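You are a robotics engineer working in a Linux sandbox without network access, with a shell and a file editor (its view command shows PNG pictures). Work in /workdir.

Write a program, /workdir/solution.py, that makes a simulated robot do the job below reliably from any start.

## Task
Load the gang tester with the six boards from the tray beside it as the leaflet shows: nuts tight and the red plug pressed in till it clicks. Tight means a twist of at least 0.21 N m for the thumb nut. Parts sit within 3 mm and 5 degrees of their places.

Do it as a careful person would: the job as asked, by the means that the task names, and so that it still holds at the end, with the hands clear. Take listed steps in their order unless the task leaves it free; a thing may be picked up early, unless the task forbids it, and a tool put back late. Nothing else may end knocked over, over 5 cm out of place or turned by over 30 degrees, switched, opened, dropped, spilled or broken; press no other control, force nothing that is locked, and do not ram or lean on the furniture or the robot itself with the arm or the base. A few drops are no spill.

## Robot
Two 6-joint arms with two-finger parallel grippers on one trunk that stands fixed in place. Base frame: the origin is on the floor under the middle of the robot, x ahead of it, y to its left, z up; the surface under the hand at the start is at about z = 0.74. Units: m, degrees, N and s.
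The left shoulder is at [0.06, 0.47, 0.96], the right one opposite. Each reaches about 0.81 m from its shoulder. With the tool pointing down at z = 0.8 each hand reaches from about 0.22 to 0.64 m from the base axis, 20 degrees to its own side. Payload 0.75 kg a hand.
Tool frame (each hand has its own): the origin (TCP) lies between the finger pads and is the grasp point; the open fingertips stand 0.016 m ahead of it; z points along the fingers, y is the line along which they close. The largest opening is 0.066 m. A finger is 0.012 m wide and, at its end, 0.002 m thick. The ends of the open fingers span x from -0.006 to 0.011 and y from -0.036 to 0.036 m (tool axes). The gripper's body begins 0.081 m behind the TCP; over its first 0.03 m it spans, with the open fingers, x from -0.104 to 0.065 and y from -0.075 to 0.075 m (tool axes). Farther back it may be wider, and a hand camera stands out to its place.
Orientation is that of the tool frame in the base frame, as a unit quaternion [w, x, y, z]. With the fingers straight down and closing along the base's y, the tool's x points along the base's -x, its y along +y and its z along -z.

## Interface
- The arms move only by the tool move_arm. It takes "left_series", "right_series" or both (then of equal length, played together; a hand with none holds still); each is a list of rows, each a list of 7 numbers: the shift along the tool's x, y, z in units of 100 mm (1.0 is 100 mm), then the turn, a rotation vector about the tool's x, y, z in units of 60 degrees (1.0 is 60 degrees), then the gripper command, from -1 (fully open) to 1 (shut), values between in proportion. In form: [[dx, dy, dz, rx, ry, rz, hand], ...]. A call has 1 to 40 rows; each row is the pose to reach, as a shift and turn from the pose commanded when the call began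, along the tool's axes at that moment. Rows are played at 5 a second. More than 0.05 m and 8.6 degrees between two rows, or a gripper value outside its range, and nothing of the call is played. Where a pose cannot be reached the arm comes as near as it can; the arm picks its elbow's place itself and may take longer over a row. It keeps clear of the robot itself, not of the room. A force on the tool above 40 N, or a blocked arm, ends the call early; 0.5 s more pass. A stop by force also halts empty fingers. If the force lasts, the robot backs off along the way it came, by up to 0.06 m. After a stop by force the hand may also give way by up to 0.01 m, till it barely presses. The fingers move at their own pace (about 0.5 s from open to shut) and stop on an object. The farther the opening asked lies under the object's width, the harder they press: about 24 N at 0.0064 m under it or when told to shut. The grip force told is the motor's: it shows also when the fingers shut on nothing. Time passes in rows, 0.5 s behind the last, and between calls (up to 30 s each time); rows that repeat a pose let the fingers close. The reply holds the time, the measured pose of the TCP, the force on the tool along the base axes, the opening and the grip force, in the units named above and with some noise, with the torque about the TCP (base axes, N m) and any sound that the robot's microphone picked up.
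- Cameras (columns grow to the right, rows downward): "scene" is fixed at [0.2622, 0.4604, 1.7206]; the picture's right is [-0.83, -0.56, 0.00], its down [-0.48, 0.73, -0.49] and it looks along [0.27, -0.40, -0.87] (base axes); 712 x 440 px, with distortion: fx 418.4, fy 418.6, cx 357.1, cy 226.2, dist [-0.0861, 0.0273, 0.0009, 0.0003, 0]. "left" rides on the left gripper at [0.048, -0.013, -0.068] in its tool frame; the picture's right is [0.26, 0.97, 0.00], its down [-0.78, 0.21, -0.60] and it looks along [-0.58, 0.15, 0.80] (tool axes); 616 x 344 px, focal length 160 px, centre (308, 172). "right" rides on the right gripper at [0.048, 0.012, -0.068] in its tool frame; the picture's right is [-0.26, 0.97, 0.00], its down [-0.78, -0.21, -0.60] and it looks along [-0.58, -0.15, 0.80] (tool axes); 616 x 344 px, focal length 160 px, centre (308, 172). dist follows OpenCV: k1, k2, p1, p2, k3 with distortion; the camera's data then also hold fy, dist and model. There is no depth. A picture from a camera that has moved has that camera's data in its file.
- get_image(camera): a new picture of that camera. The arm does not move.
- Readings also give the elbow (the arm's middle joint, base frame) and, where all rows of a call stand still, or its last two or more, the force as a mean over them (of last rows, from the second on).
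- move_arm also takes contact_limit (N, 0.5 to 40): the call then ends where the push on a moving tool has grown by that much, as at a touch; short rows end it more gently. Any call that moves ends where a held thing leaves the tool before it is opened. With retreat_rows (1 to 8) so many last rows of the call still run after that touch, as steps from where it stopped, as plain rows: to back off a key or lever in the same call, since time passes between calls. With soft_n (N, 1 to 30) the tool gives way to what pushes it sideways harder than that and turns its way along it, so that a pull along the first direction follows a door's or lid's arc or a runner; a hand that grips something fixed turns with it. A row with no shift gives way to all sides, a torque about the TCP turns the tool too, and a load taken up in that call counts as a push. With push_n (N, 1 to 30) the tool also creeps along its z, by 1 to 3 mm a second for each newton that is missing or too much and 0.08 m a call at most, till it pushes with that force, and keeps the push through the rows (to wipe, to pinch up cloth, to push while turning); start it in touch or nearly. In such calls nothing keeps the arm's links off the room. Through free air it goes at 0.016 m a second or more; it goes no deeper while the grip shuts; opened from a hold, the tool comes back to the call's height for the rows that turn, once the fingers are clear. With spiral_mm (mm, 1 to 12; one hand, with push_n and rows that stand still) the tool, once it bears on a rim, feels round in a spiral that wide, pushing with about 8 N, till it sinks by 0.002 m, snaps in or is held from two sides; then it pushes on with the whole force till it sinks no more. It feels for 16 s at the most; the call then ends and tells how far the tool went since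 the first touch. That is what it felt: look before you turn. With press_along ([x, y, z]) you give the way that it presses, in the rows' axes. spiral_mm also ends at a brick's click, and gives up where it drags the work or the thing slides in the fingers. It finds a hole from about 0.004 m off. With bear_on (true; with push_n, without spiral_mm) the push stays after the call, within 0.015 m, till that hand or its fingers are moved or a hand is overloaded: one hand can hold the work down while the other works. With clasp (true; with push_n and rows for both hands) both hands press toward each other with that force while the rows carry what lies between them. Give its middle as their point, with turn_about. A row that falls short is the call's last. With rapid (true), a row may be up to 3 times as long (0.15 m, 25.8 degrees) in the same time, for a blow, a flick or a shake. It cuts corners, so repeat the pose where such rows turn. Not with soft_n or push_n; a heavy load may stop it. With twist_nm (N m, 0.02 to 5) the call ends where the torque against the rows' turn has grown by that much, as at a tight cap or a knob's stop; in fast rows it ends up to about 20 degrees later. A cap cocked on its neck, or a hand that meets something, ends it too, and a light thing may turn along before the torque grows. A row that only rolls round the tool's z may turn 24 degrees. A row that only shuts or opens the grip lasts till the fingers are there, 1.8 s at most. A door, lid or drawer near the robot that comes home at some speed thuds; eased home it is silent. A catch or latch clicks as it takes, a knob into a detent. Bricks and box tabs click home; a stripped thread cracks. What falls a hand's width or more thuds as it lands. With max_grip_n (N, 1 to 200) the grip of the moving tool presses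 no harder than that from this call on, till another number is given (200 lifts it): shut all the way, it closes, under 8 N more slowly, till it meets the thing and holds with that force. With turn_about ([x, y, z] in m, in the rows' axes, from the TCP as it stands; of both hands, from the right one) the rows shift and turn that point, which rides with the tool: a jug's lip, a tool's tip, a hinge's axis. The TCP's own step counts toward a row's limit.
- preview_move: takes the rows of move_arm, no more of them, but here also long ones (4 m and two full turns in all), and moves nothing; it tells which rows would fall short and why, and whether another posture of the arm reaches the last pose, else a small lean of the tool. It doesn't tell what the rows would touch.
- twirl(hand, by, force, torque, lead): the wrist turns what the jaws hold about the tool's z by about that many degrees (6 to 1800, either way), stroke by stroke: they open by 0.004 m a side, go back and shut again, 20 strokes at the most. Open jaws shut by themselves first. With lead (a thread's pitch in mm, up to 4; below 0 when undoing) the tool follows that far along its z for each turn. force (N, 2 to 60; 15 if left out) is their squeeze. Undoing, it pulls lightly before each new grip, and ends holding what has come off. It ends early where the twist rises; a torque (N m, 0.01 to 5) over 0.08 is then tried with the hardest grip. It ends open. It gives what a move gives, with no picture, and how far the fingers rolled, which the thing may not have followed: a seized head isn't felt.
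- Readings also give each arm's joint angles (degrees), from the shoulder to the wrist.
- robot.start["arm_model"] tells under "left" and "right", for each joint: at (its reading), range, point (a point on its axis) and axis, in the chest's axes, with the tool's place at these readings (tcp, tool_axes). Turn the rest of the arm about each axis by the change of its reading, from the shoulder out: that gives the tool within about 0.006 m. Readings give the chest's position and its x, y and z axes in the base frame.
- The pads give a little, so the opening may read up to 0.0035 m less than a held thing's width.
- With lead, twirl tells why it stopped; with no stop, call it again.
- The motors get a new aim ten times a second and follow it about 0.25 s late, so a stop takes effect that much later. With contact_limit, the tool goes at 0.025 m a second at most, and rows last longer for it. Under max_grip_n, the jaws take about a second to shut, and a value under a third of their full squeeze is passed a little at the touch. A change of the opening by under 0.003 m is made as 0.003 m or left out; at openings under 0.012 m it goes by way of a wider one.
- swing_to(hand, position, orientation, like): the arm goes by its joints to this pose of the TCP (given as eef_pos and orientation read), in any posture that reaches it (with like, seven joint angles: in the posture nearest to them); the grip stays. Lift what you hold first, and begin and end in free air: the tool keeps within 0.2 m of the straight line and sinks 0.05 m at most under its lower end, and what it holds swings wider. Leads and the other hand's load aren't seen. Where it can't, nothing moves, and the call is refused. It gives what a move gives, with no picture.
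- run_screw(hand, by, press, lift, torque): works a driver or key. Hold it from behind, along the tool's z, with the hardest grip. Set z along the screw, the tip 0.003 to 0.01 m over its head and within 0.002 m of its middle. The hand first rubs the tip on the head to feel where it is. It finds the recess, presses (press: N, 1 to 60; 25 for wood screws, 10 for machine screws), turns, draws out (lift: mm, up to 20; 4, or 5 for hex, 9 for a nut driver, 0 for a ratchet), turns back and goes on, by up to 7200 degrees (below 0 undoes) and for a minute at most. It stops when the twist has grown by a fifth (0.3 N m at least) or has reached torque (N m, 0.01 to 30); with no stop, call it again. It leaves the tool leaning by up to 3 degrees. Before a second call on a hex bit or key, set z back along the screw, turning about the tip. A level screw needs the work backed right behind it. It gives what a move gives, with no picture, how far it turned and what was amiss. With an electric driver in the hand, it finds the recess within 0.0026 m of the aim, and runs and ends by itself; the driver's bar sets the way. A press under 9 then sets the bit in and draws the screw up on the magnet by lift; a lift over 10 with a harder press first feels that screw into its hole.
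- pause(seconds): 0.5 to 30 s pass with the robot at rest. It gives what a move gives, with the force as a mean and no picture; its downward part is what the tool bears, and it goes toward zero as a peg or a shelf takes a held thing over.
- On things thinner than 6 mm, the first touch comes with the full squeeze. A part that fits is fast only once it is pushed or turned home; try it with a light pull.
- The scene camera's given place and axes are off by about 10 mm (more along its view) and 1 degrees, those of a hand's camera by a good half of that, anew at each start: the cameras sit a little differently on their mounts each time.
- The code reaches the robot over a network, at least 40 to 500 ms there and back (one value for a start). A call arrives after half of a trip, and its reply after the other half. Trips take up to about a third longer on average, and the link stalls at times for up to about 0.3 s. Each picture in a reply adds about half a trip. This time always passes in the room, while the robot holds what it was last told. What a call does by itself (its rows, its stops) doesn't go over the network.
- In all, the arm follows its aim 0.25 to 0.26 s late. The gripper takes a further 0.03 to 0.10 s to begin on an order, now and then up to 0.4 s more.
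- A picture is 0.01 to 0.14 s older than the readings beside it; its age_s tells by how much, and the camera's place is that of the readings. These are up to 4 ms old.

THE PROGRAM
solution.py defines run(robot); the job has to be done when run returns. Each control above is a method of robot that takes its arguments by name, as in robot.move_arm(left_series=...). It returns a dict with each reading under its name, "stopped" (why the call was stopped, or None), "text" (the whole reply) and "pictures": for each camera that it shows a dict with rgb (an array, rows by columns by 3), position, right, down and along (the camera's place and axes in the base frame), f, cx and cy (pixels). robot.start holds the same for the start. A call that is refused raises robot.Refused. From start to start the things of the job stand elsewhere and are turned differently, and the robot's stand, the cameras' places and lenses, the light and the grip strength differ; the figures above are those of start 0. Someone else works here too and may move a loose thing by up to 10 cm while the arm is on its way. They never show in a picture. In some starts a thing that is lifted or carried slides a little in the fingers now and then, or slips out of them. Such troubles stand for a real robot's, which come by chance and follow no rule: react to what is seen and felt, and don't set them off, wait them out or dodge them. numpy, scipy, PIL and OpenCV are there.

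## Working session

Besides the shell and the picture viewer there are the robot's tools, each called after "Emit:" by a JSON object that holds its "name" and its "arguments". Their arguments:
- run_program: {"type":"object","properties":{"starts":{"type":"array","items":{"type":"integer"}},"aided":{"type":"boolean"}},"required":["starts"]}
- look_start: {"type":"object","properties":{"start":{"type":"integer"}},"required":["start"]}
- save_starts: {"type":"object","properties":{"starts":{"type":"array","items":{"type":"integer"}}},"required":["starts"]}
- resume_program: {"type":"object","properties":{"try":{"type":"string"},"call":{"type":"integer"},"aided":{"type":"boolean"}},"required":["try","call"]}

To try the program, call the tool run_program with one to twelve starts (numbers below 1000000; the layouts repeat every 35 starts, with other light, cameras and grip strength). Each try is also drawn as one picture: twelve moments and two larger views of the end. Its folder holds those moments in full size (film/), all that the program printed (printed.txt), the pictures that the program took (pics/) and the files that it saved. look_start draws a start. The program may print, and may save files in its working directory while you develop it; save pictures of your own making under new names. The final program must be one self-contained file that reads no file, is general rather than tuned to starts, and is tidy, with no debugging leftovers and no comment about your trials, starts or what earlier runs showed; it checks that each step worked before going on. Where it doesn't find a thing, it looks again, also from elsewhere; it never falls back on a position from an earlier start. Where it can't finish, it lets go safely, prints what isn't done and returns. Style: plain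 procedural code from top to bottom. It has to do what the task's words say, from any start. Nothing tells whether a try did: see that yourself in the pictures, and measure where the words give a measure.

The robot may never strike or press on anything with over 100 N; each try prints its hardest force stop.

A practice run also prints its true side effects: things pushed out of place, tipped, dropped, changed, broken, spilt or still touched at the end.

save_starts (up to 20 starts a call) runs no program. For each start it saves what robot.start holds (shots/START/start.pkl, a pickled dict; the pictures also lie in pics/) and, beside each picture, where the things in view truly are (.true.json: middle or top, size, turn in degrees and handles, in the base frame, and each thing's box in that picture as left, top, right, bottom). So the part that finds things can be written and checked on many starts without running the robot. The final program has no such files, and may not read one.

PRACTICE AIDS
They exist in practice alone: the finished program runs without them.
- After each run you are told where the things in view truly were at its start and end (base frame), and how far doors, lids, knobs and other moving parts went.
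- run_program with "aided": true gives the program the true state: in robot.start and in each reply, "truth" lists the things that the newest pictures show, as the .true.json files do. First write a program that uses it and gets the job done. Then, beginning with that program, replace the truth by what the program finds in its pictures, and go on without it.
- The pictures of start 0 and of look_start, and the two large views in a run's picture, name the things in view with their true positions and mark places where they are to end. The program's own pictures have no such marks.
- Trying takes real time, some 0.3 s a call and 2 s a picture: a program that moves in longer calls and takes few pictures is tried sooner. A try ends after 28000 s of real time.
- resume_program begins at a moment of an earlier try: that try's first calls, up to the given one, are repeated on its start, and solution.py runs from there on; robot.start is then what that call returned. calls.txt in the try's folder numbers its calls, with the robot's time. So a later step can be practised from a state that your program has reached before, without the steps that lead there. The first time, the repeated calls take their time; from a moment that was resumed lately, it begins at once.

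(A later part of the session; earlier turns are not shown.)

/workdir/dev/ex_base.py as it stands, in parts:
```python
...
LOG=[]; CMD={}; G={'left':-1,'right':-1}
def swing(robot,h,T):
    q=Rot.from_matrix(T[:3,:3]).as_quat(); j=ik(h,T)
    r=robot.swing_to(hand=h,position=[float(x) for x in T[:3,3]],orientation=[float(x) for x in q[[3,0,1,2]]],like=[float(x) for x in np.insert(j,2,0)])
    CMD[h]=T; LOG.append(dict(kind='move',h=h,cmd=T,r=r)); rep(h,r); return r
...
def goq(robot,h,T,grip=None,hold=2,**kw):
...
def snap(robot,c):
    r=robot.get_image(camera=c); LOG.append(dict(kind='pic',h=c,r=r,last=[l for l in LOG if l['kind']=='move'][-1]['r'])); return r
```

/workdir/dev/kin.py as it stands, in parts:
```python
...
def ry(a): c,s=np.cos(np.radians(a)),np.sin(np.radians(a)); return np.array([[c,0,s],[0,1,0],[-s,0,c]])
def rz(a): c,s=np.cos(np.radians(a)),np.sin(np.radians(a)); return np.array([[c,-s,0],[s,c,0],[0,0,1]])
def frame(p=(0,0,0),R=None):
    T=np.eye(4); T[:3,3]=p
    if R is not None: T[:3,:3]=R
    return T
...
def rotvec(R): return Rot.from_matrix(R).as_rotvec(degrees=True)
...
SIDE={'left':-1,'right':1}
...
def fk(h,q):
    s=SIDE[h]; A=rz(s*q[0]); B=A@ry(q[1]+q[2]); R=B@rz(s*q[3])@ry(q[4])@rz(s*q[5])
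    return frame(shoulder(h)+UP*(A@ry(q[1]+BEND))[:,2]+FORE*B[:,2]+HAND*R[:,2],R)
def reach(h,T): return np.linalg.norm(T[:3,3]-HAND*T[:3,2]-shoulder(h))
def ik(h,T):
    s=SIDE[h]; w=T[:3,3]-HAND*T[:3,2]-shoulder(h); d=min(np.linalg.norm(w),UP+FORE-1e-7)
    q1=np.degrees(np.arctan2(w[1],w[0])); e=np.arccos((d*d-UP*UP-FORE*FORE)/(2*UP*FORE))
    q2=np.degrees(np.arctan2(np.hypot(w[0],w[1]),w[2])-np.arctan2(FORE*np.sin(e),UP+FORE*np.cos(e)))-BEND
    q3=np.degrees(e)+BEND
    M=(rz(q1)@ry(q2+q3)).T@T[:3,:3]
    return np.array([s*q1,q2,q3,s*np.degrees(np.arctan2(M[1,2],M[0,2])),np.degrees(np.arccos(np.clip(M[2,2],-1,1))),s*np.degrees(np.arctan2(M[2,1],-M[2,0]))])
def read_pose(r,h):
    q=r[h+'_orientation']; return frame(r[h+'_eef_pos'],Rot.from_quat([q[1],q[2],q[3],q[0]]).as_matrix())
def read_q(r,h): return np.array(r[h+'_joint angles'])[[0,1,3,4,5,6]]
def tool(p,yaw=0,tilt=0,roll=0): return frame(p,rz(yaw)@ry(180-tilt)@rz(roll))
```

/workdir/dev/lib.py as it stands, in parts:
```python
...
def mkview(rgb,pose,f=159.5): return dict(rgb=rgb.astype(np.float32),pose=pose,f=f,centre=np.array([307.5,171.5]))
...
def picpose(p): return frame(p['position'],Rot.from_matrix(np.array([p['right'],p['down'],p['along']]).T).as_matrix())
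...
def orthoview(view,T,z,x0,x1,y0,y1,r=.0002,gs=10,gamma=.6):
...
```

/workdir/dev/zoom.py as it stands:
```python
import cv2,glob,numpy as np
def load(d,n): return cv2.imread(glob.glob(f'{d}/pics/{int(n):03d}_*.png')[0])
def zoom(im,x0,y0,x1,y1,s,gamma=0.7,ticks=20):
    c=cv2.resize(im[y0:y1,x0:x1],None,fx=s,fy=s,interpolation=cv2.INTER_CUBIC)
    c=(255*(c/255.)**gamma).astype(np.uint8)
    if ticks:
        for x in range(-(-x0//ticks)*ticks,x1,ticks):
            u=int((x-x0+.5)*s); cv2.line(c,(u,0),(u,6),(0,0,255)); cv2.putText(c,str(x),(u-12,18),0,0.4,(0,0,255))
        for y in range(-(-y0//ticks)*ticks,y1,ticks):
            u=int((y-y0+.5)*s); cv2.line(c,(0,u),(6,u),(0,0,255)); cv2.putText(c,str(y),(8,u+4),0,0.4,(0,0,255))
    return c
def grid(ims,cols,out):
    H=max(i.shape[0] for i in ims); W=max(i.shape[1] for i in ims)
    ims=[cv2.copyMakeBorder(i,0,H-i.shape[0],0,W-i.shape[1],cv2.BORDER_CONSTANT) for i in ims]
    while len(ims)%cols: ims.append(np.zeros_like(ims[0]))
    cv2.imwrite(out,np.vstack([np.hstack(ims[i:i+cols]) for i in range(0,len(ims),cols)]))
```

Emit:
{"name": "run_program", "arguments": {"starts": [11], "aided": true}}

```text
start 11: the program ran to its end; ended at 44 s after 16 calls; force stops 0; side effects: none; picture: runs/008_start11/film.png
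truly, at the start (base frame, m): untested board middle [0.617, 0.353, 0.777], turned -100.0 degrees; probe head middle [0.335, -0.233, 0.751], turned -108.0 degrees; untested board middle [0.604, 0.28, 0.777], turned -100.0 degrees; probe head middle [0.474, -0.294, 0.751], turned -100.0 degrees; untested board middle [0.59, 0.208, 0.777], turned -100.0 degrees; probe head middle [0.357, -0.435, 0.751], turned -74.0 degrees; untested board middle [0.515, 0.371, 0.777], turned -100.0 degrees; probe head middle [0.554, -0.283, 0.751], turned -103.0 degrees; untested board middle [0.501, 0.299, 0.777], turned -100.0 degrees; probe head middle [0.438, -0.377, 0.751], turned -108.0 degrees; untested board middle [0.488, 0.226, 0.777], turned -100.0 degrees; probe head middle [0.521, -0.373, 0.751], turned -105.0 degrees; clamp bar middle [0.655, -0.245, 0.746], turned -90.0 degrees; clamp bar middle [0.653, -0.297, 0.746], turned -81.0 degrees; clamp bar middle [0.705, -0.372, 0.746], turned -84.0 degrees; thumb nut middle [0.596, -0.445, 0.747], turned -101.0 degrees
truly, at the end (base frame, m): untested board middle [0.617, 0.353, 0.777], turned -100.0 degrees; probe head middle [0.335, -0.233, 0.751], turned -108.0 degrees; untested board middle [0.604, 0.28, 0.777], turned -100.0 degrees; probe head middle [0.474, -0.294, 0.751], turned -100.0 degrees; untested board middle [0.59, 0.208, 0.777], turned -100.0 degrees; probe head middle [0.357, -0.435, 0.751], turned -74.0 degrees; untested board middle [0.515, 0.371, 0.777], turned -100.0 degrees; probe head middle [0.554, -0.283, 0.751], turned -103.0 degrees; untested board middle [0.501, 0.299, 0.777], turned -100.0 degrees; probe head middle [0.438, -0.377, 0.751], turned -108.0 degrees; untested board middle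 [0.488, 0.226, 0.777], turned -100.0 degrees; probe head middle [0.521, -0.373, 0.751], turned -105.0 degrees; clamp bar middle [0.655, -0.245, 0.746], turned -90.0 degrees; clamp bar middle [0.653, -0.297, 0.746], turned -81.0 degrees; clamp bar middle [0.705, -0.372, 0.746], turned -84.0 degrees; thumb nut middle [0.596, -0.445, 0.747], turned -101.0 degrees
left [0.35 0.4  1.  ] dq [ 0.13  1.34 -0.28 -0.1   0.35  0.13] dp [ 0.4 -0.4 -5.6] [5.8, -0.7, 1.5] 0.0659 None 1.4
right [ 0.33 -0.4   1.  ] dq [-0.03  1.08 -0.28  0.1   0.4  -0.03] dp [ 0.5 -0.2 -4.1] [5.3, -0.1, 1.7] 0.0659 None 3.1
right [ 0.33 -0.12  0.86] dq [ 0.05  0.32  0.89  0.1   0.09 -0.15] dp [-4.6 -5.1 -6.4] [-4.4, -5.3, 0.4] 0.0659 None 6.2
left [0.33 0.1  0.86] dq [-0.07  0.4  -0.2  -0.39 -0.06  0.4 ] dp [ 0.1  0.9 -3. ] [0.5, 0.7, 1.5] 0.0659 None 14.7
right [ 0.33 -0.12  0.86] dq [ 0.05  0.52  0.49  0.   -0.01 -0.05] dp [-3.2 -3.3 -6. ] [-1.4, -1.4, 1.4] 0.0659 None 20.8
left [0.33 0.1  0.86] dq [-0.07  0.5  -0.1  -0.39 -0.16  0.4 ] dp [-0.7  1.3 -4.2] [0.3, 0.9, 3.0] 0.0659 None 22.3
right [ 0.33 -0.12  0.86] dq [-0.05  0.62  0.39 -0.1  -0.11  0.15] dp [-1.8 -3.2 -6.2] [1.8, 1.0, 1.6] 0.0659 None 33.7
left [0.33 0.1  0.86] dq [ 0.03  0.6  -0.   -0.29 -0.26  0.4 ] dp [-1.2  1.4 -5.5] [-0.5, 0.6, 1.7] 0.0659 None 35.2
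left [0.35 0.4  1.  ] dq [ 0.13  1.34  0.52  0.4   0.15 -0.27] dp [-2.9 -1.3 -9.5] [0.7, -0.5, -3.6] 0.0659 None 44.2
```

```bash
cd /workdir; cat > dev/t11.py <<'E'
exec(open('/workdir/dev/lib.py').read())
L=[l for l in pickle.load(open('runs/008_start11/log.pkl','rb')) if l['kind']=='pic' and l['h']=='left']
ims=[]
for l,R in zip(L[:2],(np.array([[0,1,0],[0,0,1],[1,0,0.]]),np.array([[0,1,0],[0,0,1],[1,0,0.]]))):
    p=l['r']['pictures']['left']; v=mkview(p['rgb'],picpose(p)); T=read_pose(l['last'],'right')
    # plane through tool axis
    if l is L[0]: F=T@frame([0,0,0],np.array([[0,0,-1],[1,0,0],[0,1,0]]).T)
    else: F=T@frame([0,0,0],np.array([[0,0,-1],[0,1,0],[1,0,0]]).T)
    ims.append(orthoview(v,F,0,-40,220,-130,130,r=.00035,gs=20,gamma=.5))
ims+= [zoom(l['r']['pictures']['left']['rgb'][...,::-1],120,0,490,344,2,.5,0) for l in L[:2]]
grid(ims,2,'v/a.png')
E
python dev/t11.py
```

```text
(no output)
```

View /workdir/v/a.png

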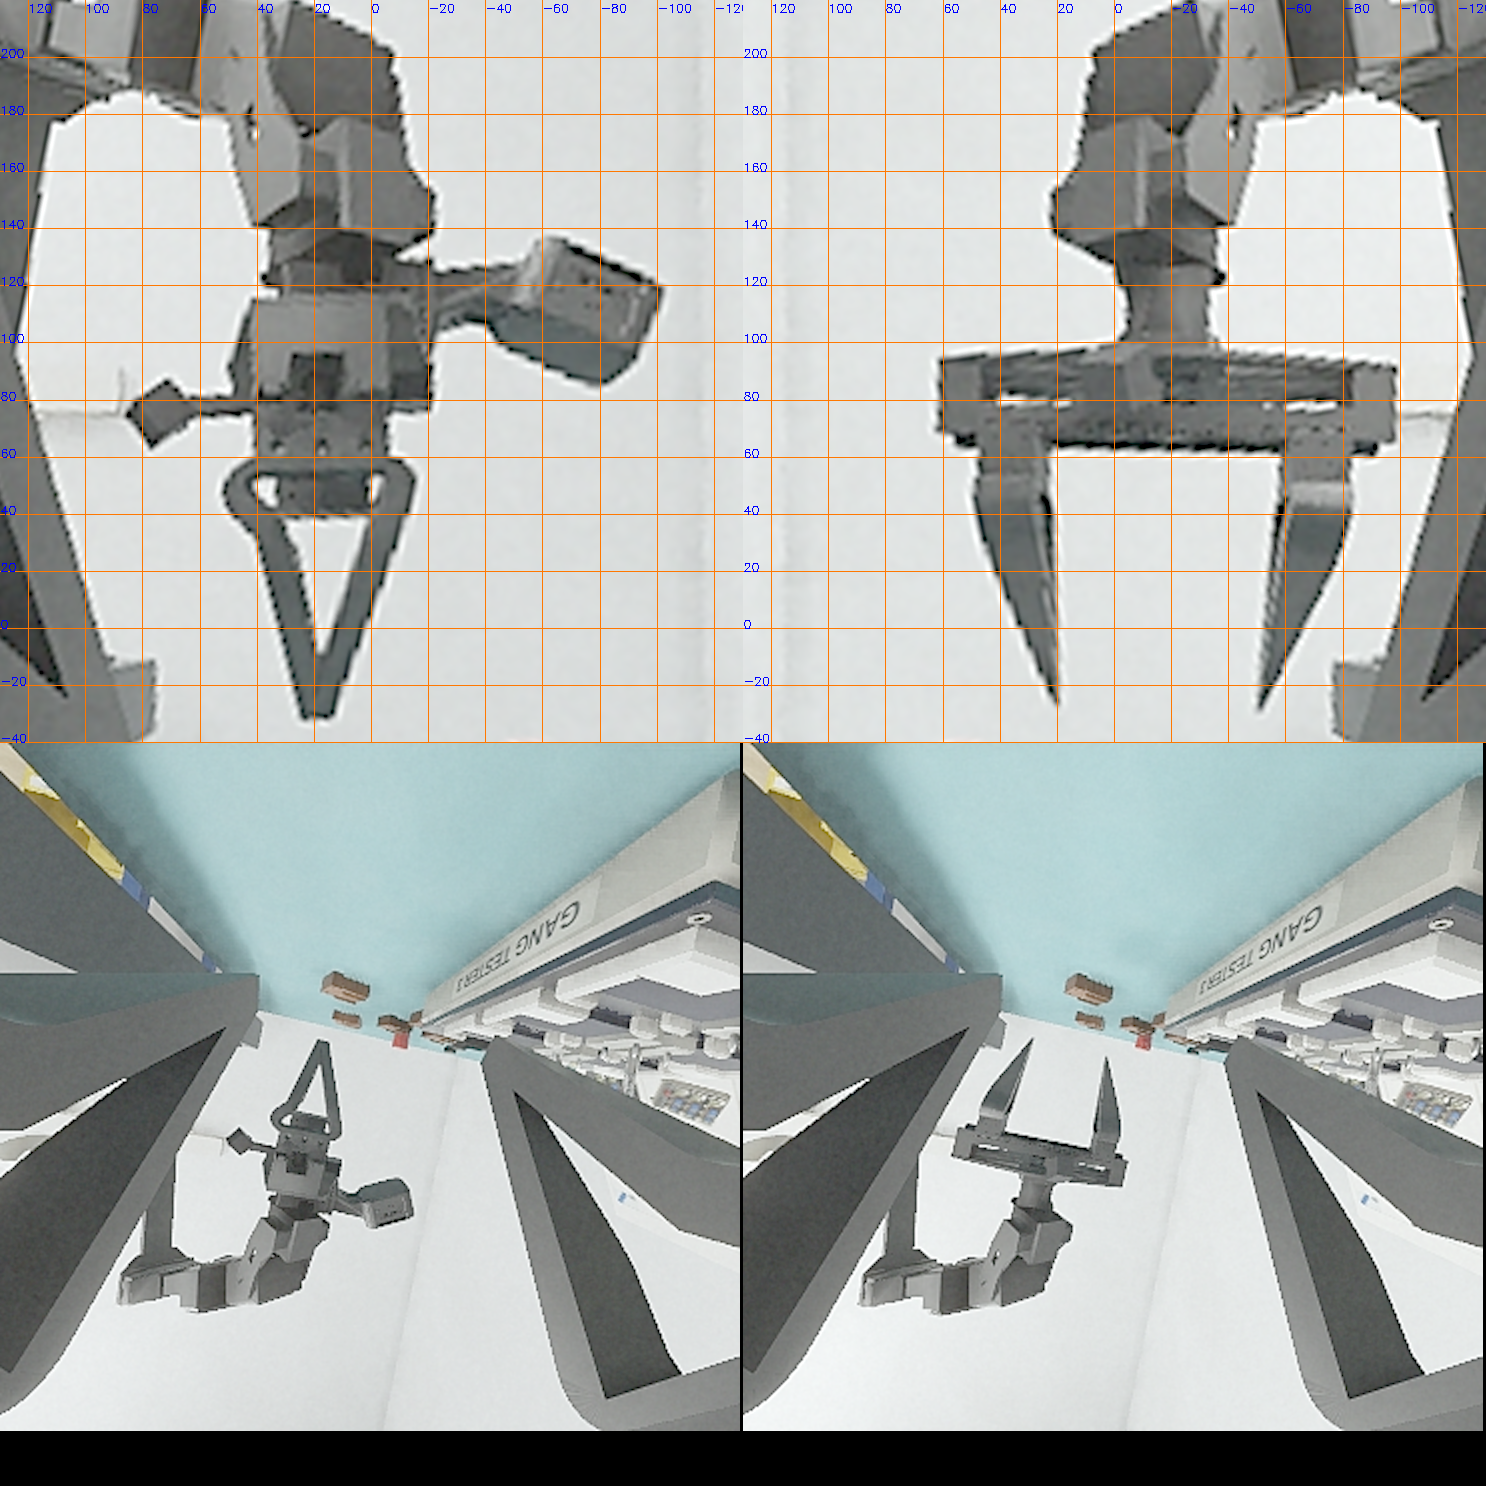

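```bash
cd /workdir; cat > dev/ex5.py <<'E'
def run(robot):
    t0=time.time()
    swing(robot,'left',tool([0.35,0.4,1.0])); swing(robot,'right',tool([0.33,-0.4,1.0])); snap(robot,'scene')
    rng=np.random.default_rng(5)
    for h,poses in (('right',[([0.42,-0.2,1.0],20,25,170),([0.50,-0.40,0.96],10,25,170),([0.45,-0.37,0.85],15,10,160),([0.66,-0.33,0.85],0,30,180),([0.60,-0.113,0.90],0,25,180),([0.60,-0.03,0.91],0,45,180),([0.51,-0.03,0.90],0,14,180),([0.50,-0.113,0.89],0,0,180),([0.33,0,0.84],0,20,180),([0.33,0,0.84],0,0,0),([0.56,-0.03,0.90],41,26,0),([0.60,-0.03,0.91],0,46,0),([0.5,-0.18,0.87],0,0,0),([0.33,-0.4,1.0],0,0,0)]),
                    ('left',[([0.42,0.15,1.0],-20,25,-170),([0.48,0.30,0.98],-20,25,-170),([0.57,0.29,0.88],0,30,180),([0.60,0.053,0.91],0,37,180),([0.51,-0.03,0.90],0,32,180),([0.50,0.053,0.89],0,3,180),([0.33,0,0.84],0,20,180),([0.33,0,0.84],0,0,0),([0.45,0.28,0.88],0,-25,0),([0.56,0.053,0.90],-40,18,0),([0.35,0.4,1.0],0,0,0)])):
        for p,yaw,tilt,roll in poses:
            T=tool(p,yaw,tilt,roll)
            if reach(h,T)>.6035 or abs(ik(h,T)[5])>173: continue
            goq(robot,h,T,-1); snap(robot,h)
            q=ik(h,T); d=rng.choice([-1,1],6)*np.array([1.5,1.5,2,2.5,2.5,2.5]); d[1]=-abs(d[1])-1
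            for s in (1,0):
                goq(robot,h,fk(h,q+s*d),hold=1)
    for l in LOG: l['r'].pop('truth',None); l.get('last',{}).pop('truth',None)
    pickle.dump(LOG,open('log.pkl','wb'))
    print('.\n'*60,time.time()-t0,t0)
E
cat dev/kin.py dev/ex_base.py dev/ex5.py > solution.py
```

```text
(no output)
```

Emit:
{"name": "run_program", "arguments": {"starts": [2,6,9,15], "aided": true}}

```text
start 2: the program ran to its end; ended at 183 s after 91 calls; force stops 0; side effects: none; picture: runs/009_start2/film.png
truly, at the start (base frame, m): untested board middle [0.487, 0.367, 0.777], turned -79.0 degrees; probe head middle [0.405, -0.249, 0.751], turned -87.0 degrees; untested board middle [0.502, 0.295, 0.777], turned -79.0 degrees; probe head middle [0.368, -0.319, 0.751], turned -91.0 degrees; untested board middle [0.516, 0.223, 0.777], turned -79.0 degrees; probe head middle [0.47, -0.399, 0.751], turned -87.0 degrees; untested board middle [0.385, 0.347, 0.777], turned -79.0 degrees; probe head middle [0.527, -0.266, 0.751], turned -100.0 degrees; untested board middle [0.4, 0.275, 0.777], turned -79.0 degrees; probe head middle [0.55, -0.344, 0.751], turned -86.0 degrees; untested board middle [0.414, 0.203, 0.777], turned -79.0 degrees; probe head middle [0.542, -0.413, 0.751], turned -93.0 degrees; clamp bar middle [0.694, -0.263, 0.746], turned -106.0 degrees; clamp bar middle [0.665, -0.324, 0.746], turned -98.0 degrees; clamp bar middle [0.697, -0.378, 0.746], turned -97.0 degrees; thumb nut middle [0.611, -0.395, 0.747], turned -97.0 degrees
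truly, at the end (base frame, m): untested board middle [0.487, 0.367, 0.777], turned -79.0 degrees; probe head middle [0.405, -0.249, 0.751], turned -87.0 degrees; untested board middle [0.502, 0.295, 0.777], turned -79.0 degrees; probe head middle [0.368, -0.319, 0.751], turned -91.0 degrees; untested board middle [0.516, 0.223, 0.777], turned -79.0 degrees; probe head middle [0.47, -0.399, 0.751], turned -87.0 degrees; untested board middle [0.385, 0.347, 0.777], turned -79.0 degrees; probe head middle [0.527, -0.266, 0.751], turned -100.0 degrees; untested board middle [0.4, 0.275, 0.777], turned -79.0 degrees; probe head middle [0.55, -0.344, 0.751], turned -86.0 degrees; untested board middle [0.414, 0.203, 0.777], turned -79.0 degrees; probe head middle [0.542, -0.413, 0.751], turned -93.0 degrees; clamp bar middle [0.694, -0.263, 0.746], turned -106.0 degrees; clamp bar middle [0.665, -0.324, 0.746], turned -98.0 degrees; clamp bar middle [0.697, -0.378, 0.746], turned -97.0 degrees; thumb nut middle [0.611, -0.395, 0.747], turned -97.0 degrees
-0.8 -14.5] [6.3, -6.8, 0.9] 0.066 None 137.6
left [0.42 0.15 1.  ] dq [-0.35  0.37  0.91 -0.11 -0.35 -0.11] dp [-0.6  4.2 -8.6] [-5.3, 5.7, -3.1] 0.066 None 138.8
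left [0.57 0.29 0.88] dq [-0.19  0.23  0.33  0.15 -0.19 -0.29] dp [-1.4  2.5 -3.6] [1.3, -0.2, 2.6] 0.066 None 141.1
left [0.585 0.269 0.922] dq [-0.19  2.23  0.53  0.15  0.51 -0.19] dp [ -5.2   4.5 -25.9] [1.2, 0.3, -3.6] 0.066 None 142.6
left [0.57 0.29 0.88] dq [ 0.01  0.43 -0.27  0.05 -0.09  0.01] dp [ 1.  -0.9 -1.9] [0.6, -0.4, 2.9] 0.066 None 143.8
left [0.6   0.053 0.91 ] dq [ 0.09  0.76  0.63  0.12  0.31 -0.03] dp [ -3.3   0.8 -12.6] [-1.1, 2.0, 0.3] 0.066 None 148.6
left [0.584 0.036 0.946] dq [ 0.19  1.96  1.03 -0.18 -0.09  0.27] dp [ -3.    1.3 -29.4] [11.9, -12.5, -1.1] 0.066 None 150.2
left [0.6   0.053 0.91 ] dq [-0.11  1.46 -0.87  0.52  1.11 -0.83] dp [ -1.7   2.5 -12.9] [-10.0, 10.6, -0.2] 0.066 None 151.4
left [0.33 0.   0.84] dq [ 0.13  1.84  0.52 -0.24 -0.12  0.17] dp [ -3.4   6.4 -19.7] [1.9, -5.1, -3.8] 0.066 None 155.1
left [ 0.314 -0.014  0.871] dq [ 0.03  1.94  1.22 -0.04 -0.42  0.07] dp [ -3.5   7.5 -23.9] [0.5, -2.8, -3.9] 0.066 None 156.6
left [0.33 0.   0.84] dq [ 0.03  0.44 -0.28  0.46  0.38 -0.23] dp [-2.1  0.9 -3.5] [0.5, -1.6, 2.5] 0.066 None 157.8
left [0.33 0.   0.84] dq [ 0.38  0.4   0.91 -0.4  -0.21 -0.02] dp [-3.9  3.2 -7.9] [-5.1, 7.4, -0.1] 0.066 None 167.8
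left [ 0.328 -0.008  0.874] dq [-0.22  2.5   0.41  0.2   0.19 -0.02] dp [ -2.5   6.6 -25.7] [1.2, -0.7, -4.7] 0.066 None 169.3
left [0.33 0.   0.84] dq [-0.12  0.4  -0.09  0.    0.19 -0.12] dp [ 0.2  1.8 -2.9] [0.6, -0.9, 2.4] 0.066 None 170.5
left [0.45 0.28 0.88] dq [-0.13  2.18 -0.05 -0.16 -0.39 -0.01] dp [ -1.8   2.5 -16.5] [10.6, -2.9, -2.6] 0.066 None 173.6
left [0.461 0.254 0.906] dq [ 0.07  1.88  0.85 -0.36  0.11 -0.21] dp [ -6.3   3.8 -18.5] [0.3, 0.2, -2.9] 0.066 None 175.1
left [0.45 0.28 0.88] dq [-0.03  0.68 -0.25  0.14 -0.19 -0.01] dp [ 0.7 -0.7 -3.8] [1.1, 0.2, 1.5] 0.066 None 176.3
left [0.35 0.4  1.  ] dq [ 0.03  1.14  0.12  0.1   0.15 -0.17] dp [-1.  -0.3 -6.6] [7.1, -1.6, 0.7] 0.066 None 179.8
left [0.361 0.38  1.025] dq [-0.17  1.14  0.92 -0.2   0.25 -0.27] dp [ -3.4   2.4 -11.1] [0.8, -0.4, -2.7] 0.066 None 181.2
left [0.35 0.4  1.  ] dq [-0.17 -0.06 -0.08  0.4  -0.05 -0.47] dp [-0.1 -0.1  0.4] [1.0, 0.1, 2.1] 0.066 None 182.5
.
.
.
.
.
.
.
.
.
.
.
.
.
.
.
.
.
.
.
.
.
.
.
.
.
.
.
.
.
.
.
.
.
.
.
.
.
.
.
.
.
.
.
.
.
.
.
.
.
.
.
.
.
.
.
.
.
.
.
.
 112.13833570480347 1798151751.9675682

start 6: the program ran to its end; ended at 175 s after 91 calls; force stops 0; side effects: none; picture: runs/009_start6/film.png
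truly, at the start (base frame, m): untested board middle [0.568, 0.336, 0.777], turned -101.0 degrees; probe head middle [0.404, -0.242, 0.751], turned -87.0 degrees; untested board middle [0.554, 0.264, 0.777], turned -101.0 degrees; probe head middle [0.397, -0.315, 0.751], turned -118.0 degrees; untested board middle [0.541, 0.191, 0.777], turned -101.0 degrees; probe head middle [0.476, -0.359, 0.751], turned -83.0 degrees; untested board middle [0.466, 0.355, 0.777], turned -101.0 degrees; probe head middle [0.532, -0.275, 0.751], turned -110.0 degrees; untested board middle [0.452, 0.283, 0.777], turned -101.0 degrees; probe head middle [0.552, -0.351, 0.751], turned -90.0 degrees; untested board middle [0.438, 0.211, 0.777], turned -101.0 degrees; probe head middle [0.555, -0.437, 0.751], turned -103.0 degrees; clamp bar middle [0.641, -0.252, 0.746], turned -89.0 degrees; clamp bar middle [0.647, -0.313, 0.746], turned -86.0 degrees; clamp bar middle [0.664, -0.376, 0.746], turned -84.0 degrees; thumb nut middle [0.622, -0.442, 0.747], turned -105.0 degrees
truly, at the end (base frame, m): untested board middle [0.568, 0.336, 0.777], turned -101.0 degrees; probe head middle [0.404, -0.242, 0.751], turned -87.0 degrees; untested board middle [0.554, 0.264, 0.777], turned -101.0 degrees; probe head middle [0.397, -0.315, 0.751], turned -118.0 degrees; untested board middle [0.541, 0.191, 0.777], turned -101.0 degrees; probe head middle [0.476, -0.359, 0.751], turned -83.0 degrees; untested board middle [0.466, 0.355, 0.777], turned -101.0 degrees; probe head middle [0.532, -0.275, 0.751], turned -110.0 degrees; untested board middle [0.452, 0.283, 0.777], turned -101.0 degrees; probe head middle [0.552, -0.351, 0.751], turned -90.0 degrees; untested board middle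 [0.438, 0.211, 0.777], turned -101.0 degrees; probe head middle [0.555, -0.437, 0.751], turned -103.0 degrees; clamp bar middle [0.641, -0.252, 0.746], turned -89.0 degrees; clamp bar middle [0.647, -0.313, 0.746], turned -86.0 degrees; clamp bar middle [0.664, -0.376, 0.746], turned -84.0 degrees; thumb nut middle [0.622, -0.442, 0.747], turned -105.0 degrees
  -2.  -14.6] [5.5, -6.7, 0.0] 0.066 None 132.3
left [0.42 0.15 1.  ] dq [ 0.15  0.27  0.81 -0.31 -0.15  0.49] dp [-2.9  2.  -7.8] [-5.7, 4.9, -2.3] 0.066 None 133.5
left [0.57 0.29 0.88] dq [-0.19  0.53  0.13  0.45  0.61 -0.49] dp [-3.   3.1 -6.2] [-5.7, 1.3, 1.0] 0.066 None 135.7
left [0.585 0.269 0.922] dq [ 0.01  2.03  0.83 -0.15  0.11  0.41] dp [ -6.2   3.  -25.4] [1.4, -0.8, -4.5] 0.066 None 137.0
left [0.57 0.29 0.88] dq [ 0.31  0.13  0.43 -0.75 -0.19  0.71] dp [-2.7 -0.7 -3.7] [0.6, -0.3, 1.6] 0.066 None 138.2
left [0.6   0.053 0.91 ] dq [ 0.09  0.16  1.63  0.12 -0.49  0.17] dp [ -3.3   1.1 -11.8] [-5.6, 5.2, 0.4] 0.066 None 142.8
left [0.584 0.036 0.946] dq [ 0.09  2.56 -0.27  0.12  0.51 -0.23] dp [ -2.8   0.5 -28.5] [2.7, -2.4, -3.2] 0.066 None 144.1
left [0.6   0.053 0.91 ] dq [ 0.09  0.16  1.63  0.02 -0.49  0.37] dp [ -2.6   1.3 -11.2] [1.1, 0.3, 2.9] 0.066 None 145.3
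left [0.33 0.   0.84] dq [ 0.03  2.34 -0.18 -0.04  0.28 -0.33] dp [ -2.3   4.9 -21. ] [4.4, -10.3, -2.9] 0.066 None 148.9
left [ 0.314 -0.014  0.871] dq [ 0.03  2.24  0.92 -0.34 -0.12  0.37] dp [ -2.9   7.6 -25.3] [-0.3, -0.7, -4.6] 0.066 None 150.2
left [0.33 0.   0.84] dq [ 0.03  0.14  0.52 -0.04  0.08 -0.03] dp [-1.1  3.2 -3.7] [1.2, -1.4, 2.5] 0.066 None 151.4
left [0.33 0.   0.84] dq [ 0.18  0.6   0.41 -0.2   0.19 -0.02] dp [-2.6  3.9 -7.1] [-4.7, 7.5, 0.2] 0.066 None 161.2
left [ 0.328 -0.008  0.874] dq [-0.22  2.1   1.01  0.4  -0.41 -0.62] dp [ -2.6   7.1 -25.1] [0.7, -1.3, -3.9] 0.066 None 162.5
left [0.33 0.   0.84] dq [-0.02  0.4  -0.09 -0.2   0.29  0.08] dp [-0.3  1.5 -3.4] [0.0, -1.1, 3.1] 0.066 None 163.7
left [0.45 0.28 0.88] dq [ 0.07  1.98  0.15 -0.16 -0.49  0.09] dp [ -2.6   0.8 -15.6] [9.1, -4.0, -2.7] 0.066 None 166.7
left [0.461 0.254 0.906] dq [ 0.07  2.08  0.65 -0.16  0.21 -0.01] dp [ -5.9   3.2 -18.7] [1.6, -0.9, -3.5] 0.066 None 168.0
left [0.45 0.28 0.88] dq [-0.03  0.58  0.15 -0.06  0.01 -0.21] dp [-1.6  1.1 -4.8] [0.0, -0.2, 1.0] 0.066 None 169.3
left [0.35 0.4  1.  ] dq [ 0.03  1.64 -0.28  0.1   0.45  0.13] dp [ 0.4 -0.5 -6.9] [6.7, -1.3, 1.1] 0.066 None 172.8
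left [0.361 0.38  1.025] dq [-0.17  1.34  0.52 -0.2   0.55 -0.07] dp [ -2.5   2.1 -10.7] [0.6, 0.2, -3.2] 0.066 None 174.1
left [0.35 0.4  1.  ] dq [-0.07  0.24  0.02  0.3   0.05 -0.07] dp [-0.3 -0.4 -1.2] [-1.1, -0.3, 2.2] 0.066 None 175.3
.
.
.
.
.
.
.
.
.
.
.
.
.
.
.
.
.
.
.
.
.
.
.
.
.
.
.
.
.
.
.
.
.
.
.
.
.
.
.
.
.
.
.
.
.
.
.
.
.
.
.
.
.
.
.
.
.
.
.
.
 107.81175947189331 1798151751.9704144

start 9: the program ran to its end; ended at 185 s after 91 calls; force stops 0; side effects: none; picture: runs/009_start9/film.png
truly, at the start (base frame, m): untested board middle [0.555, 0.354, 0.777], turned -115.0 degrees; probe head middle [0.388, -0.248, 0.751], turned -102.0 degrees; untested board middle [0.524, 0.287, 0.777], turned -115.0 degrees; probe head middle [0.438, -0.326, 0.751], turned -126.0 degrees; untested board middle [0.493, 0.22, 0.777], turned -115.0 degrees; probe head middle [0.384, -0.411, 0.751], turned -75.0 degrees; untested board middle [0.46, 0.397, 0.777], turned -115.0 degrees; probe head middle [0.549, -0.244, 0.751], turned -94.0 degrees; untested board middle [0.429, 0.33, 0.777], turned -115.0 degrees; probe head middle [0.573, -0.335, 0.751], turned -84.0 degrees; untested board middle [0.399, 0.263, 0.777], turned -115.0 degrees; probe head middle [0.508, -0.406, 0.751], turned -118.0 degrees; clamp bar middle [0.646, -0.262, 0.746], turned -77.0 degrees; clamp bar middle [0.696, -0.329, 0.746], turned -94.0 degrees; clamp bar middle [0.67, -0.386, 0.746], turned -84.0 degrees; thumb nut middle [0.616, -0.437, 0.747], turned -79.0 degrees
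truly, at the end (base frame, m): untested board middle [0.555, 0.354, 0.777], turned -115.0 degrees; probe head middle [0.388, -0.248, 0.751], turned -102.0 degrees; untested board middle [0.524, 0.287, 0.777], turned -115.0 degrees; probe head middle [0.438, -0.326, 0.751], turned -126.0 degrees; probe head middle [0.384, -0.411, 0.751], turned -75.0 degrees; untested board middle [0.46, 0.397, 0.777], turned -115.0 degrees; probe head middle [0.549, -0.244, 0.751], turned -94.0 degrees; untested board middle [0.429, 0.33, 0.777], turned -115.0 degrees; probe head middle [0.573, -0.335, 0.751], turned -84.0 degrees; untested board middle [0.399, 0.263, 0.777], turned -115.0 degrees; probe head middle [0.508, -0.406, 0.751], turned -118.0 degrees; clamp bar middle [0.646, -0.262, 0.746], turned -77.0 degrees; clamp bar middle [0.696, -0.329, 0.746], turned -94.0 degrees; clamp bar middle [0.67, -0.386, 0.746], turned -84.0 degrees; thumb nut middle [0.616, -0.437, 0.747], turned -79.0 degrees; thumb nut middle [0.708, -0.458, 0.747], turned -82.0 degrees
7.0, -5.8, 1.0] 0.0659 None 139.3
left [0.42 0.15 1.  ] dq [-0.15  0.17  0.81  0.19  0.05 -0.01] dp [-2.6  3.5 -6.7] [-5.0, 4.4, -2.0] 0.0659 None 140.6
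left [0.57 0.29 0.88] dq [ 0.01  0.23  0.33 -0.25  0.31  0.31] dp [-2.9  2.  -3.7] [1.1, -0.2, 2.8] 0.0659 None 142.9
left [0.585 0.269 0.922] dq [ 0.01  1.83  1.03 -0.35  0.31  0.41] dp [ -6.8   4.4 -25.1] [2.1, -0.4, -3.6] 0.0659 None 144.5
left [0.57 0.29 0.88] dq [ 0.21  0.33  0.23 -0.35 -0.29  0.51] dp [-1.6 -0.6 -3.7] [-1.5, 0.5, 0.8] 0.0659 None 145.8
left [0.6   0.053 0.91 ] dq [-0.11  1.16 -0.37  0.62  0.51 -0.53] dp [ -1.5   1.5 -11.9] [-8.7, 9.6, 0.0] 0.0659 None 150.6
left [0.584 0.036 0.946] dq [-0.11  2.06  1.13  0.12 -0.69  0.37] dp [ -0.7   2.4 -30.7] [10.8, -12.1, -0.4] 0.0659 None 152.1
left [0.6   0.053 0.91 ] dq [-0.11  0.66  1.03  0.12 -0.29 -0.03] dp [ -1.8   2.2 -14.7] [4.7, -4.1, 2.5] 0.0659 None 153.4
left [0.33 0.   0.84] dq [ 0.03  2.04  0.32 -0.14  0.18 -0.13] dp [ -2.5   6.7 -20.1] [4.1, -9.4, -3.0] 0.0659 None 157.1
left [ 0.314 -0.014  0.871] dq [-0.07  2.14  0.82 -0.14 -0.12  0.27] dp [ -2.5   8.  -24.4] [0.6, -0.1, -4.9] 0.0659 None 158.6
left [0.33 0.   0.84] dq [ 0.03  0.44  0.12  0.16  0.28 -0.23] dp [-1.4  2.5 -4.4] [0.1, -1.1, 1.9] 0.0659 None 159.9
left [0.33 0.   0.84] dq [ 0.28  0.7   0.61 -0.2  -0.41 -0.22] dp [-3.4  2.1 -8.8] [-4.4, 9.7, 0.6] 0.0659 None 169.9
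left [ 0.328 -0.008  0.874] dq [-0.12  2.3   0.81  0.3  -0.31 -0.12] dp [ -3.5   6.2 -25.8] [1.2, -2.4, -4.5] 0.0659 None 171.4
left [0.33 0.   0.84] dq [-0.02  0.8  -0.49 -0.1   0.49 -0.22] dp [-0.2  1.5 -5. ] [-0.8, 1.6, 2.8] 0.0659 None 172.7
left [0.45 0.28 0.88] dq [-0.13  1.98  0.05 -0.16 -0.39  0.19] dp [ -1.7   2.4 -15.2] [9.9, -4.0, -2.9] 0.0659 None 175.8
left [0.461 0.254 0.906] dq [-0.13  2.08  0.65 -0.16  0.21 -0.21] dp [ -5.2   4.1 -18.5] [3.3, -0.8, -3.2] 0.0659 None 177.3
left [0.45 0.28 0.88] dq [-0.03  0.38  0.25  0.04 -0.49 -0.11] dp [-0.3  0.2 -4. ] [-1.4, -0.3, 1.8] 0.0659 None 178.6
left [0.35 0.4  1.  ] dq [0.43 1.24 0.02 0.1  0.35 0.53] dp [-1.2 -2.  -6.3] [6.3, -1.0, 1.6] 0.0659 None 182.1
left [0.361 0.38  1.025] dq [-0.17  1.34  0.72  0.    0.35 -0.07] dp [ -2.8   2.1 -11.3] [1.5, 0.3, -3.0] 0.0659 None 183.7
left [0.35 0.4  1.  ] dq [-0.07  0.24  0.12  0.2  -0.25 -0.17] dp [ 0.1  0.  -2.1] [-0.3, 0.4, 1.3] 0.0659 None 184.9
.
.
.
.
.
.
.
.
.
.
.
.
.
.
.
.
.
.
.
.
.
.
.
.
.
.
.
.
.
.
.
.
.
.
.
.
.
.
.
.
.
.
.
.
.
.
.
.
.
.
.
.
.
.
.
.
.
.
.
.
 113.39660120010376 1798151753.3860548

start 15: the program ran to its end; ended at 192 s after 91 calls; force stops 0; side effects: none; picture: runs/009_start15/film.png
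truly, at the start (base frame, m): untested board middle [0.591, 0.37, 0.777], turned -87.0 degrees; probe head middle [0.381, -0.223, 0.751], turned -88.0 degrees; untested board middle [0.595, 0.297, 0.777], turned -87.0 degrees; probe head middle [0.42, -0.355, 0.751], turned -108.0 degrees; untested board middle [0.599, 0.223, 0.777], turned -87.0 degrees; probe head middle [0.436, -0.434, 0.751], turned -75.0 degrees; untested board middle [0.487, 0.364, 0.777], turned -87.0 degrees; probe head middle [0.53, -0.267, 0.751], turned -104.0 degrees; untested board middle [0.491, 0.291, 0.777], turned -87.0 degrees; probe head middle [0.523, -0.361, 0.751], turned -81.0 degrees; untested board middle [0.496, 0.217, 0.777], turned -87.0 degrees; probe head middle [0.605, -0.373, 0.751], turned -88.0 degrees; clamp bar middle [0.656, -0.23, 0.746], turned -90.0 degrees; clamp bar middle [0.683, -0.302, 0.746], turned -98.0 degrees; clamp bar middle [0.728, -0.362, 0.746], turned -90.0 degrees; thumb nut middle [0.613, -0.448, 0.747], turned -89.0 degrees
truly, at the end (base frame, m): untested board middle [0.591, 0.37, 0.777], turned -87.0 degrees; probe head middle [0.381, -0.223, 0.751], turned -88.0 degrees; untested board middle [0.595, 0.297, 0.777], turned -87.0 degrees; probe head middle [0.42, -0.355, 0.751], turned -108.0 degrees; untested board middle [0.599, 0.223, 0.777], turned -87.0 degrees; probe head middle [0.436, -0.434, 0.751], turned -75.0 degrees; untested board middle [0.487, 0.364, 0.777], turned -87.0 degrees; probe head middle [0.53, -0.267, 0.751], turned -104.0 degrees; untested board middle [0.491, 0.291, 0.777], turned -87.0 degrees; probe head middle [0.523, -0.361, 0.751], turned -81.0 degrees; untested board middle [0.496, 0.217, 0.777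], turned -87.0 degrees; probe head middle [0.605, -0.373, 0.751], turned -88.0 degrees; clamp bar middle [0.656, -0.23, 0.746], turned -90.0 degrees; clamp bar middle [0.683, -0.302, 0.746], turned -98.0 degrees; clamp bar middle [0.728, -0.362, 0.746], turned -90.0 degrees; thumb nut middle [0.613, -0.448, 0.747], turned -89.0 degrees
9] [6.7, -6.8, 0.8] 0.0661 None 144.1
left [0.42 0.15 1.  ] dq [-0.05  0.37  0.81 -0.31 -0.25  0.39] dp [-1.7  2.8 -7.6] [-4.3, 4.8, -1.8] 0.0661 None 145.4
left [0.57 0.29 0.88] dq [ 0.01  0.13  0.13  0.05  0.31 -0.09] dp [-2.2  0.9 -2.8] [-0.7, 0.5, 3.5] 0.0661 None 147.8
left [0.585 0.269 0.922] dq [0.11 1.73 1.03 0.25 0.41 0.11] dp [ -8.2   2.7 -24.2] [0.9, -1.0, -2.9] 0.0661 None 149.4
left [0.57 0.29 0.88] dq [ 0.11  0.13  0.23  0.05 -0.29  0.11] dp [-1.4 -0.7 -1.9] [0.6, -0.6, 2.4] 0.0661 None 150.8
left [0.6   0.053 0.91 ] dq [ 0.09  1.36 -0.77  0.32  0.71 -0.53] dp [ -2.3   0.5 -11.7] [2.0, -1.8, 1.0] 0.0661 None 155.5
left [0.584 0.036 0.946] dq [ 0.09  2.56  0.93 -0.18 -0.29  0.27] dp [ -3.    1.5 -35.6] [4.1, -3.9, -4.8] 0.0661 None 157.2
left [0.6   0.053 0.91 ] dq [ 0.19  0.66  0.33  0.12 -0.09  0.27] dp [ -2.6  -0.7 -10.4] [1.7, -2.4, 3.0] 0.0661 None 158.6
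left [0.33 0.   0.84] dq [ 0.03  2.34 -0.28 -0.04  0.28 -0.03] dp [ -1.7   4.7 -19.9] [4.8, -11.5, -2.8] 0.0661 None 162.3
left [ 0.314 -0.014  0.871] dq [ 0.03  1.94  1.22 -0.34 -0.62  0.47] dp [ -3.    7.1 -23.7] [0.8, -0.7, -4.4] 0.0661 None 164.0
left [0.33 0.   0.84] dq [-0.07  0.24  0.52  0.36 -0.12 -0.23] dp [-1.5  2.9 -4.4] [-0.4, -0.1, 1.9] 0.0661 None 165.3
left [0.33 0.   0.84] dq [ 0.08  0.6   0.51  0.1  -0.01 -0.32] dp [-2.9  3.4 -7.6] [-5.2, 9.0, 1.2] 0.0661 None 175.6
left [ 0.328 -0.008  0.874] dq [-0.02  2.5   0.41  0.4   0.19 -0.32] dp [ -4.    6.  -25.8] [0.8, -0.3, -4.3] 0.0661 None 177.3
left [0.33 0.   0.84] dq [ 0.18  0.3   0.21 -0.4  -0.01  0.18] dp [-1.1  1.4 -3.9] [-0.5, -1.2, 3.4] 0.0661 None 178.7
left [0.45 0.28 0.88] dq [-0.03  1.78  0.25 -0.26 -0.19  0.09] dp [ -3.3   2.2 -14.8] [7.7, -3.1, -2.6] 0.0661 None 181.8
left [0.461 0.254 0.906] dq [-0.13  1.98  0.85 -0.46  0.21 -0.21] dp [ -5.7   5.2 -18.5] [1.3, -0.7, -2.2] 0.0661 None 183.5
left [0.45 0.28 0.88] dq [ 0.07  0.48  0.05  0.04 -0.09  0.09] dp [-1.2 -0.9 -3.7] [-3.1, 0.7, 1.2] 0.0661 None 184.8
left [0.35 0.4  1.  ] dq [ 0.03  1.44 -0.28  0.4   0.45  0.03] dp [-0.  -1.6 -5.8] [6.1, -1.4, 2.1] 0.0661 None 188.4
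left [0.361 0.38  1.025] dq [-0.27  1.04  0.42 -0.1   0.45 -0.37] dp [-2.2  2.3 -8.4] [2.9, 0.1, -0.6] 0.0661 None 190.1
left [0.35 0.4  1.  ] dq [-0.17  0.24  0.02 -0.1   0.05 -0.17] dp [ 0.1  0.8 -1.1] [0.2, -0.5, 1.3] 0.0661 None 191.5
.
.
.
.
.
.
.
.
.
.
.
.
.
.
.
.
.
.
.
.
.
.
.
.
.
.
.
.
.
.
.
.
.
.
.
.
.
.
.
.
.
.
.
.
.
.
.
.
.
.
.
.
.
.
.
.
.
.
.
.
 120.4630331993103 1798151752.9654813
```

```bash
cd /workdir; ls runs; tail -qn1 runs/0{09,1}*/printed.txt
```

```text
002_start1
004_start1
005_start1
006_start1
007_start1
008_start11
009_start15
009_start2
009_start6
009_start9
 120.4630331993103 1798151752.9654813
 112.13833570480347 1798151751.9675682
 107.81175947189331 1798151751.9704144
 113.39660120010376 1798151753.3860548tail: cannot open 'runs/01*/printed.txt' for reading: No such file or directory
```

```bash
cd /workdir; cat > dev/t12.py <<'E'
exec(open('/workdir/dev/lib.py').read())
from scipy.optimize import least_squares
np.set_printoptions(linewidth=200,suppress=True,precision=3)
import kin
rows=[]; Q=[]
for n in (2,6,9,15):
    L=[l for l in pickle.load(open(f'runs/009_start{n}/log.pkl','rb')) if l['kind']=='move']
    prev={}
    for l in L:
        h=l['h']; c=ik(h,l['cmd']); q=read_q(l['r'],h); Q.append((h,q,read_pose(l['r'],h)))
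        if h in prev: rows.append((n,h,c,q,c-prev[h]))
        prev[h]=c
def f(x):
    global UP,FORE,HAND,BEND
    UP,FORE,HAND,BEND=x[:4]
    return np.concatenate([np.r_[((fk(h,q)-T)[:3,3]+x[4:7]*[1,SIDE[h],1])*1e3,rotvec(fk(h,q)[:3,:3]@T[:3,:3].T)*5] for h,q,T in Q])
s=least_squares(f,[UP,FORE,HAND,BEND,0,0,0]); print(s.x.tolist(),s.fun.reshape(-1,6).std(0)); f([0.30594,0.3,0.1997,11.31,0,0,0])
def levers(h,q):
    s=SIDE[h]; A=rz(s*q[0]); B=A@ry(q[1]+q[2]); C=B@rz(s*q[3]); R=C@ry(q[4])@rz(s*q[5])
    return np.array([np.sin(np.radians(q[1]+BEND)),np.sin(np.radians(q[1]+q[2])),R[:,2]@A[:,0],-np.cross(R[:,2],s*B[:,2])[2]*-1,np.cross(C[:,1],R[:,2])[2]*-1])
for j in range(6):
    X=[];Y=[];N=[];D=[]
    for n,h,c,q,d in rows:
        if abs(d[j])<1.4: continue
        lv=levers(h,c); sg=np.sign(d[j])
        fe={0:[1,sg],1:[1,lv[0],lv[1],lv[2],sg,sg*(lv[0]*.6+lv[1]*.4)],2:[1,lv[1],lv[2],sg,sg*lv[2]],3:[1,lv[3],sg],4:[1,lv[4],sg],5:[1,sg]}[j]
        X.append(fe); Y.append(q[j]-c[j]); N.append((n,h)); D.append(d[j])
    X,Y,D=np.array(X,float),np.array(Y),np.array(D); w=np.linalg.lstsq(X,Y,rcond=None)[0]; r=Y-X@w
    print('j',j+1,w,'rms',r.std().round(2),'small',r[abs(D)<4].std().round(2),'lag small/large',(r*np.sign(D))[abs(D)<4].mean().round(2),(r*np.sign(D))[abs(D)>=4].mean().round(2))
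    print('   per start lag',{k:float(np.mean((r*np.sign(D))[[m==k for m in N]]).round(2)) for k in sorted(set(N))})
E
python dev/t12.py
```

```text
[0.3058169180379289, 0.3000577498660306, 0.19965552265613526, 11.229048481287938, -1.0443296785493814e-05, -3.0179314931877438e-05, -3.923235299442001e-05] [0.247 0.282 0.359 0.302 0.356 0.337]Traceback (most recent call last):
  File "/workdir/dev/t12.py", line 17, in <module>
    s=least_squares(f,[UP,FORE,HAND,BEND,0,0,0]); print(s.x.tolist(),s.fun.reshape(-1,6).std(0)); f([0.30594,0.3,0.1997,11.31,0,0,0])
                                                                                                  ~^^^^^^^^^^^^^^^^^^^^^^^^^^^^^^^^^^
  File "/workdir/dev/t12.py", line 16, in f
    return np.concatenate([np.r_[((fk(h,q)-T)[:3,3]+x[4:7]*[1,SIDE[h],1])*1e3,rotvec(fk(h,q)[:3,:3]@T[:3,:3].T)*5] for h,q,T in Q])
                                                    ~~~~~~^~~~~~~~~~~~~~
TypeError: can't multiply sequence by non-int of type 'list'
```

```bash
cd /workdir; sed -i 's/f(\[0.30594,0.3,0.1997,11.31,0,0,0\])/f(np.array([0.30594,0.3,0.1997,11.31,0,0,0]))/' dev/t12.py; python dev/t12.py
```

```text
[0.3058169180379289, 0.3000577498660306, 0.19965552265613526, 11.229048481287938, -1.0443296785493814e-05, -3.0179314931877438e-05, -3.923235299442001e-05] [0.247 0.282 0.359 0.302 0.356 0.337]
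j 1 [ 0.008 -0.049] rms 0.14 small 0.13 lag small/large 0.0 -0.0
   per start lag {(2, 'left'): 0.04, (2, 'right'): -0.02, (6, 'left'): 0.03, (6, 'right'): 0.0, (9, 'left'): -0.03, (9, 'right'): 0.04, (15, 'left'): 0.01, (15, 'right'): -0.05}
j 2 [-0.3    0.891  0.963  0.118 -0.288 -0.68 ] rms 0.24 small 0.23 lag small/large -0.01 0.02
   per start lag {(2, 'left'): 0.08, (2, 'right'): -0.02, (6, 'left'): -0.07, (6, 'right'): -0.0, (9, 'left'): 0.07, (9, 'right'): 0.02, (15, 'left'): 0.04, (15, 'right'): -0.06}
j 3 [ 0.159  0.254  0.046 -0.33   0.186] rms 0.42 small 0.41 lag small/large -0.01 0.02
   per start lag {(2, 'left'): -0.17, (2, 'right'): 0.09, (6, 'left'): 0.06, (6, 'right'): -0.11, (9, 'left'): 0.05, (9, 'right'): 0.09, (15, 'left'): 0.06, (15, 'right'): -0.07}
j 4 [-0.031  0.374 -0.132] rms 0.19 small 0.2 lag small/large -0.01 0.02
   per start lag {(2, 'left'): -0.07, (2, 'right'): 0.0, (6, 'left'): -0.04, (6, 'right'): 0.02, (9, 'left'): 0.02, (9, 'right'): 0.01, (15, 'left'): -0.06, (15, 'right'): 0.05}
j 5 [ 0.002  0.206 -0.155] rms 0.28 small 0.29 lag small/large -0.0 0.0
   per start lag {(2, 'left'): -0.03, (2, 'right'): 0.01, (6, 'left'): -0.01, (6, 'right'): 0.07, (9, 'left'): -0.08, (9, 'right'): 0.0, (15, 'left'): 0.01, (15, 'right'): -0.03}
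j 6 [-0.031 -0.146] rms 0.26 small 0.26 lag small/large 0.01 -0.02
   per start lag {(2, 'left'): 0.06, (2, 'right'): -0.09, (6, 'left'): 0.0, (6, 'right'): 0.03, (9, 'left'): 0.03, (9, 'right'): 0.02, (15, 'left'): -0.01, (15, 'right'): -0.01}
```

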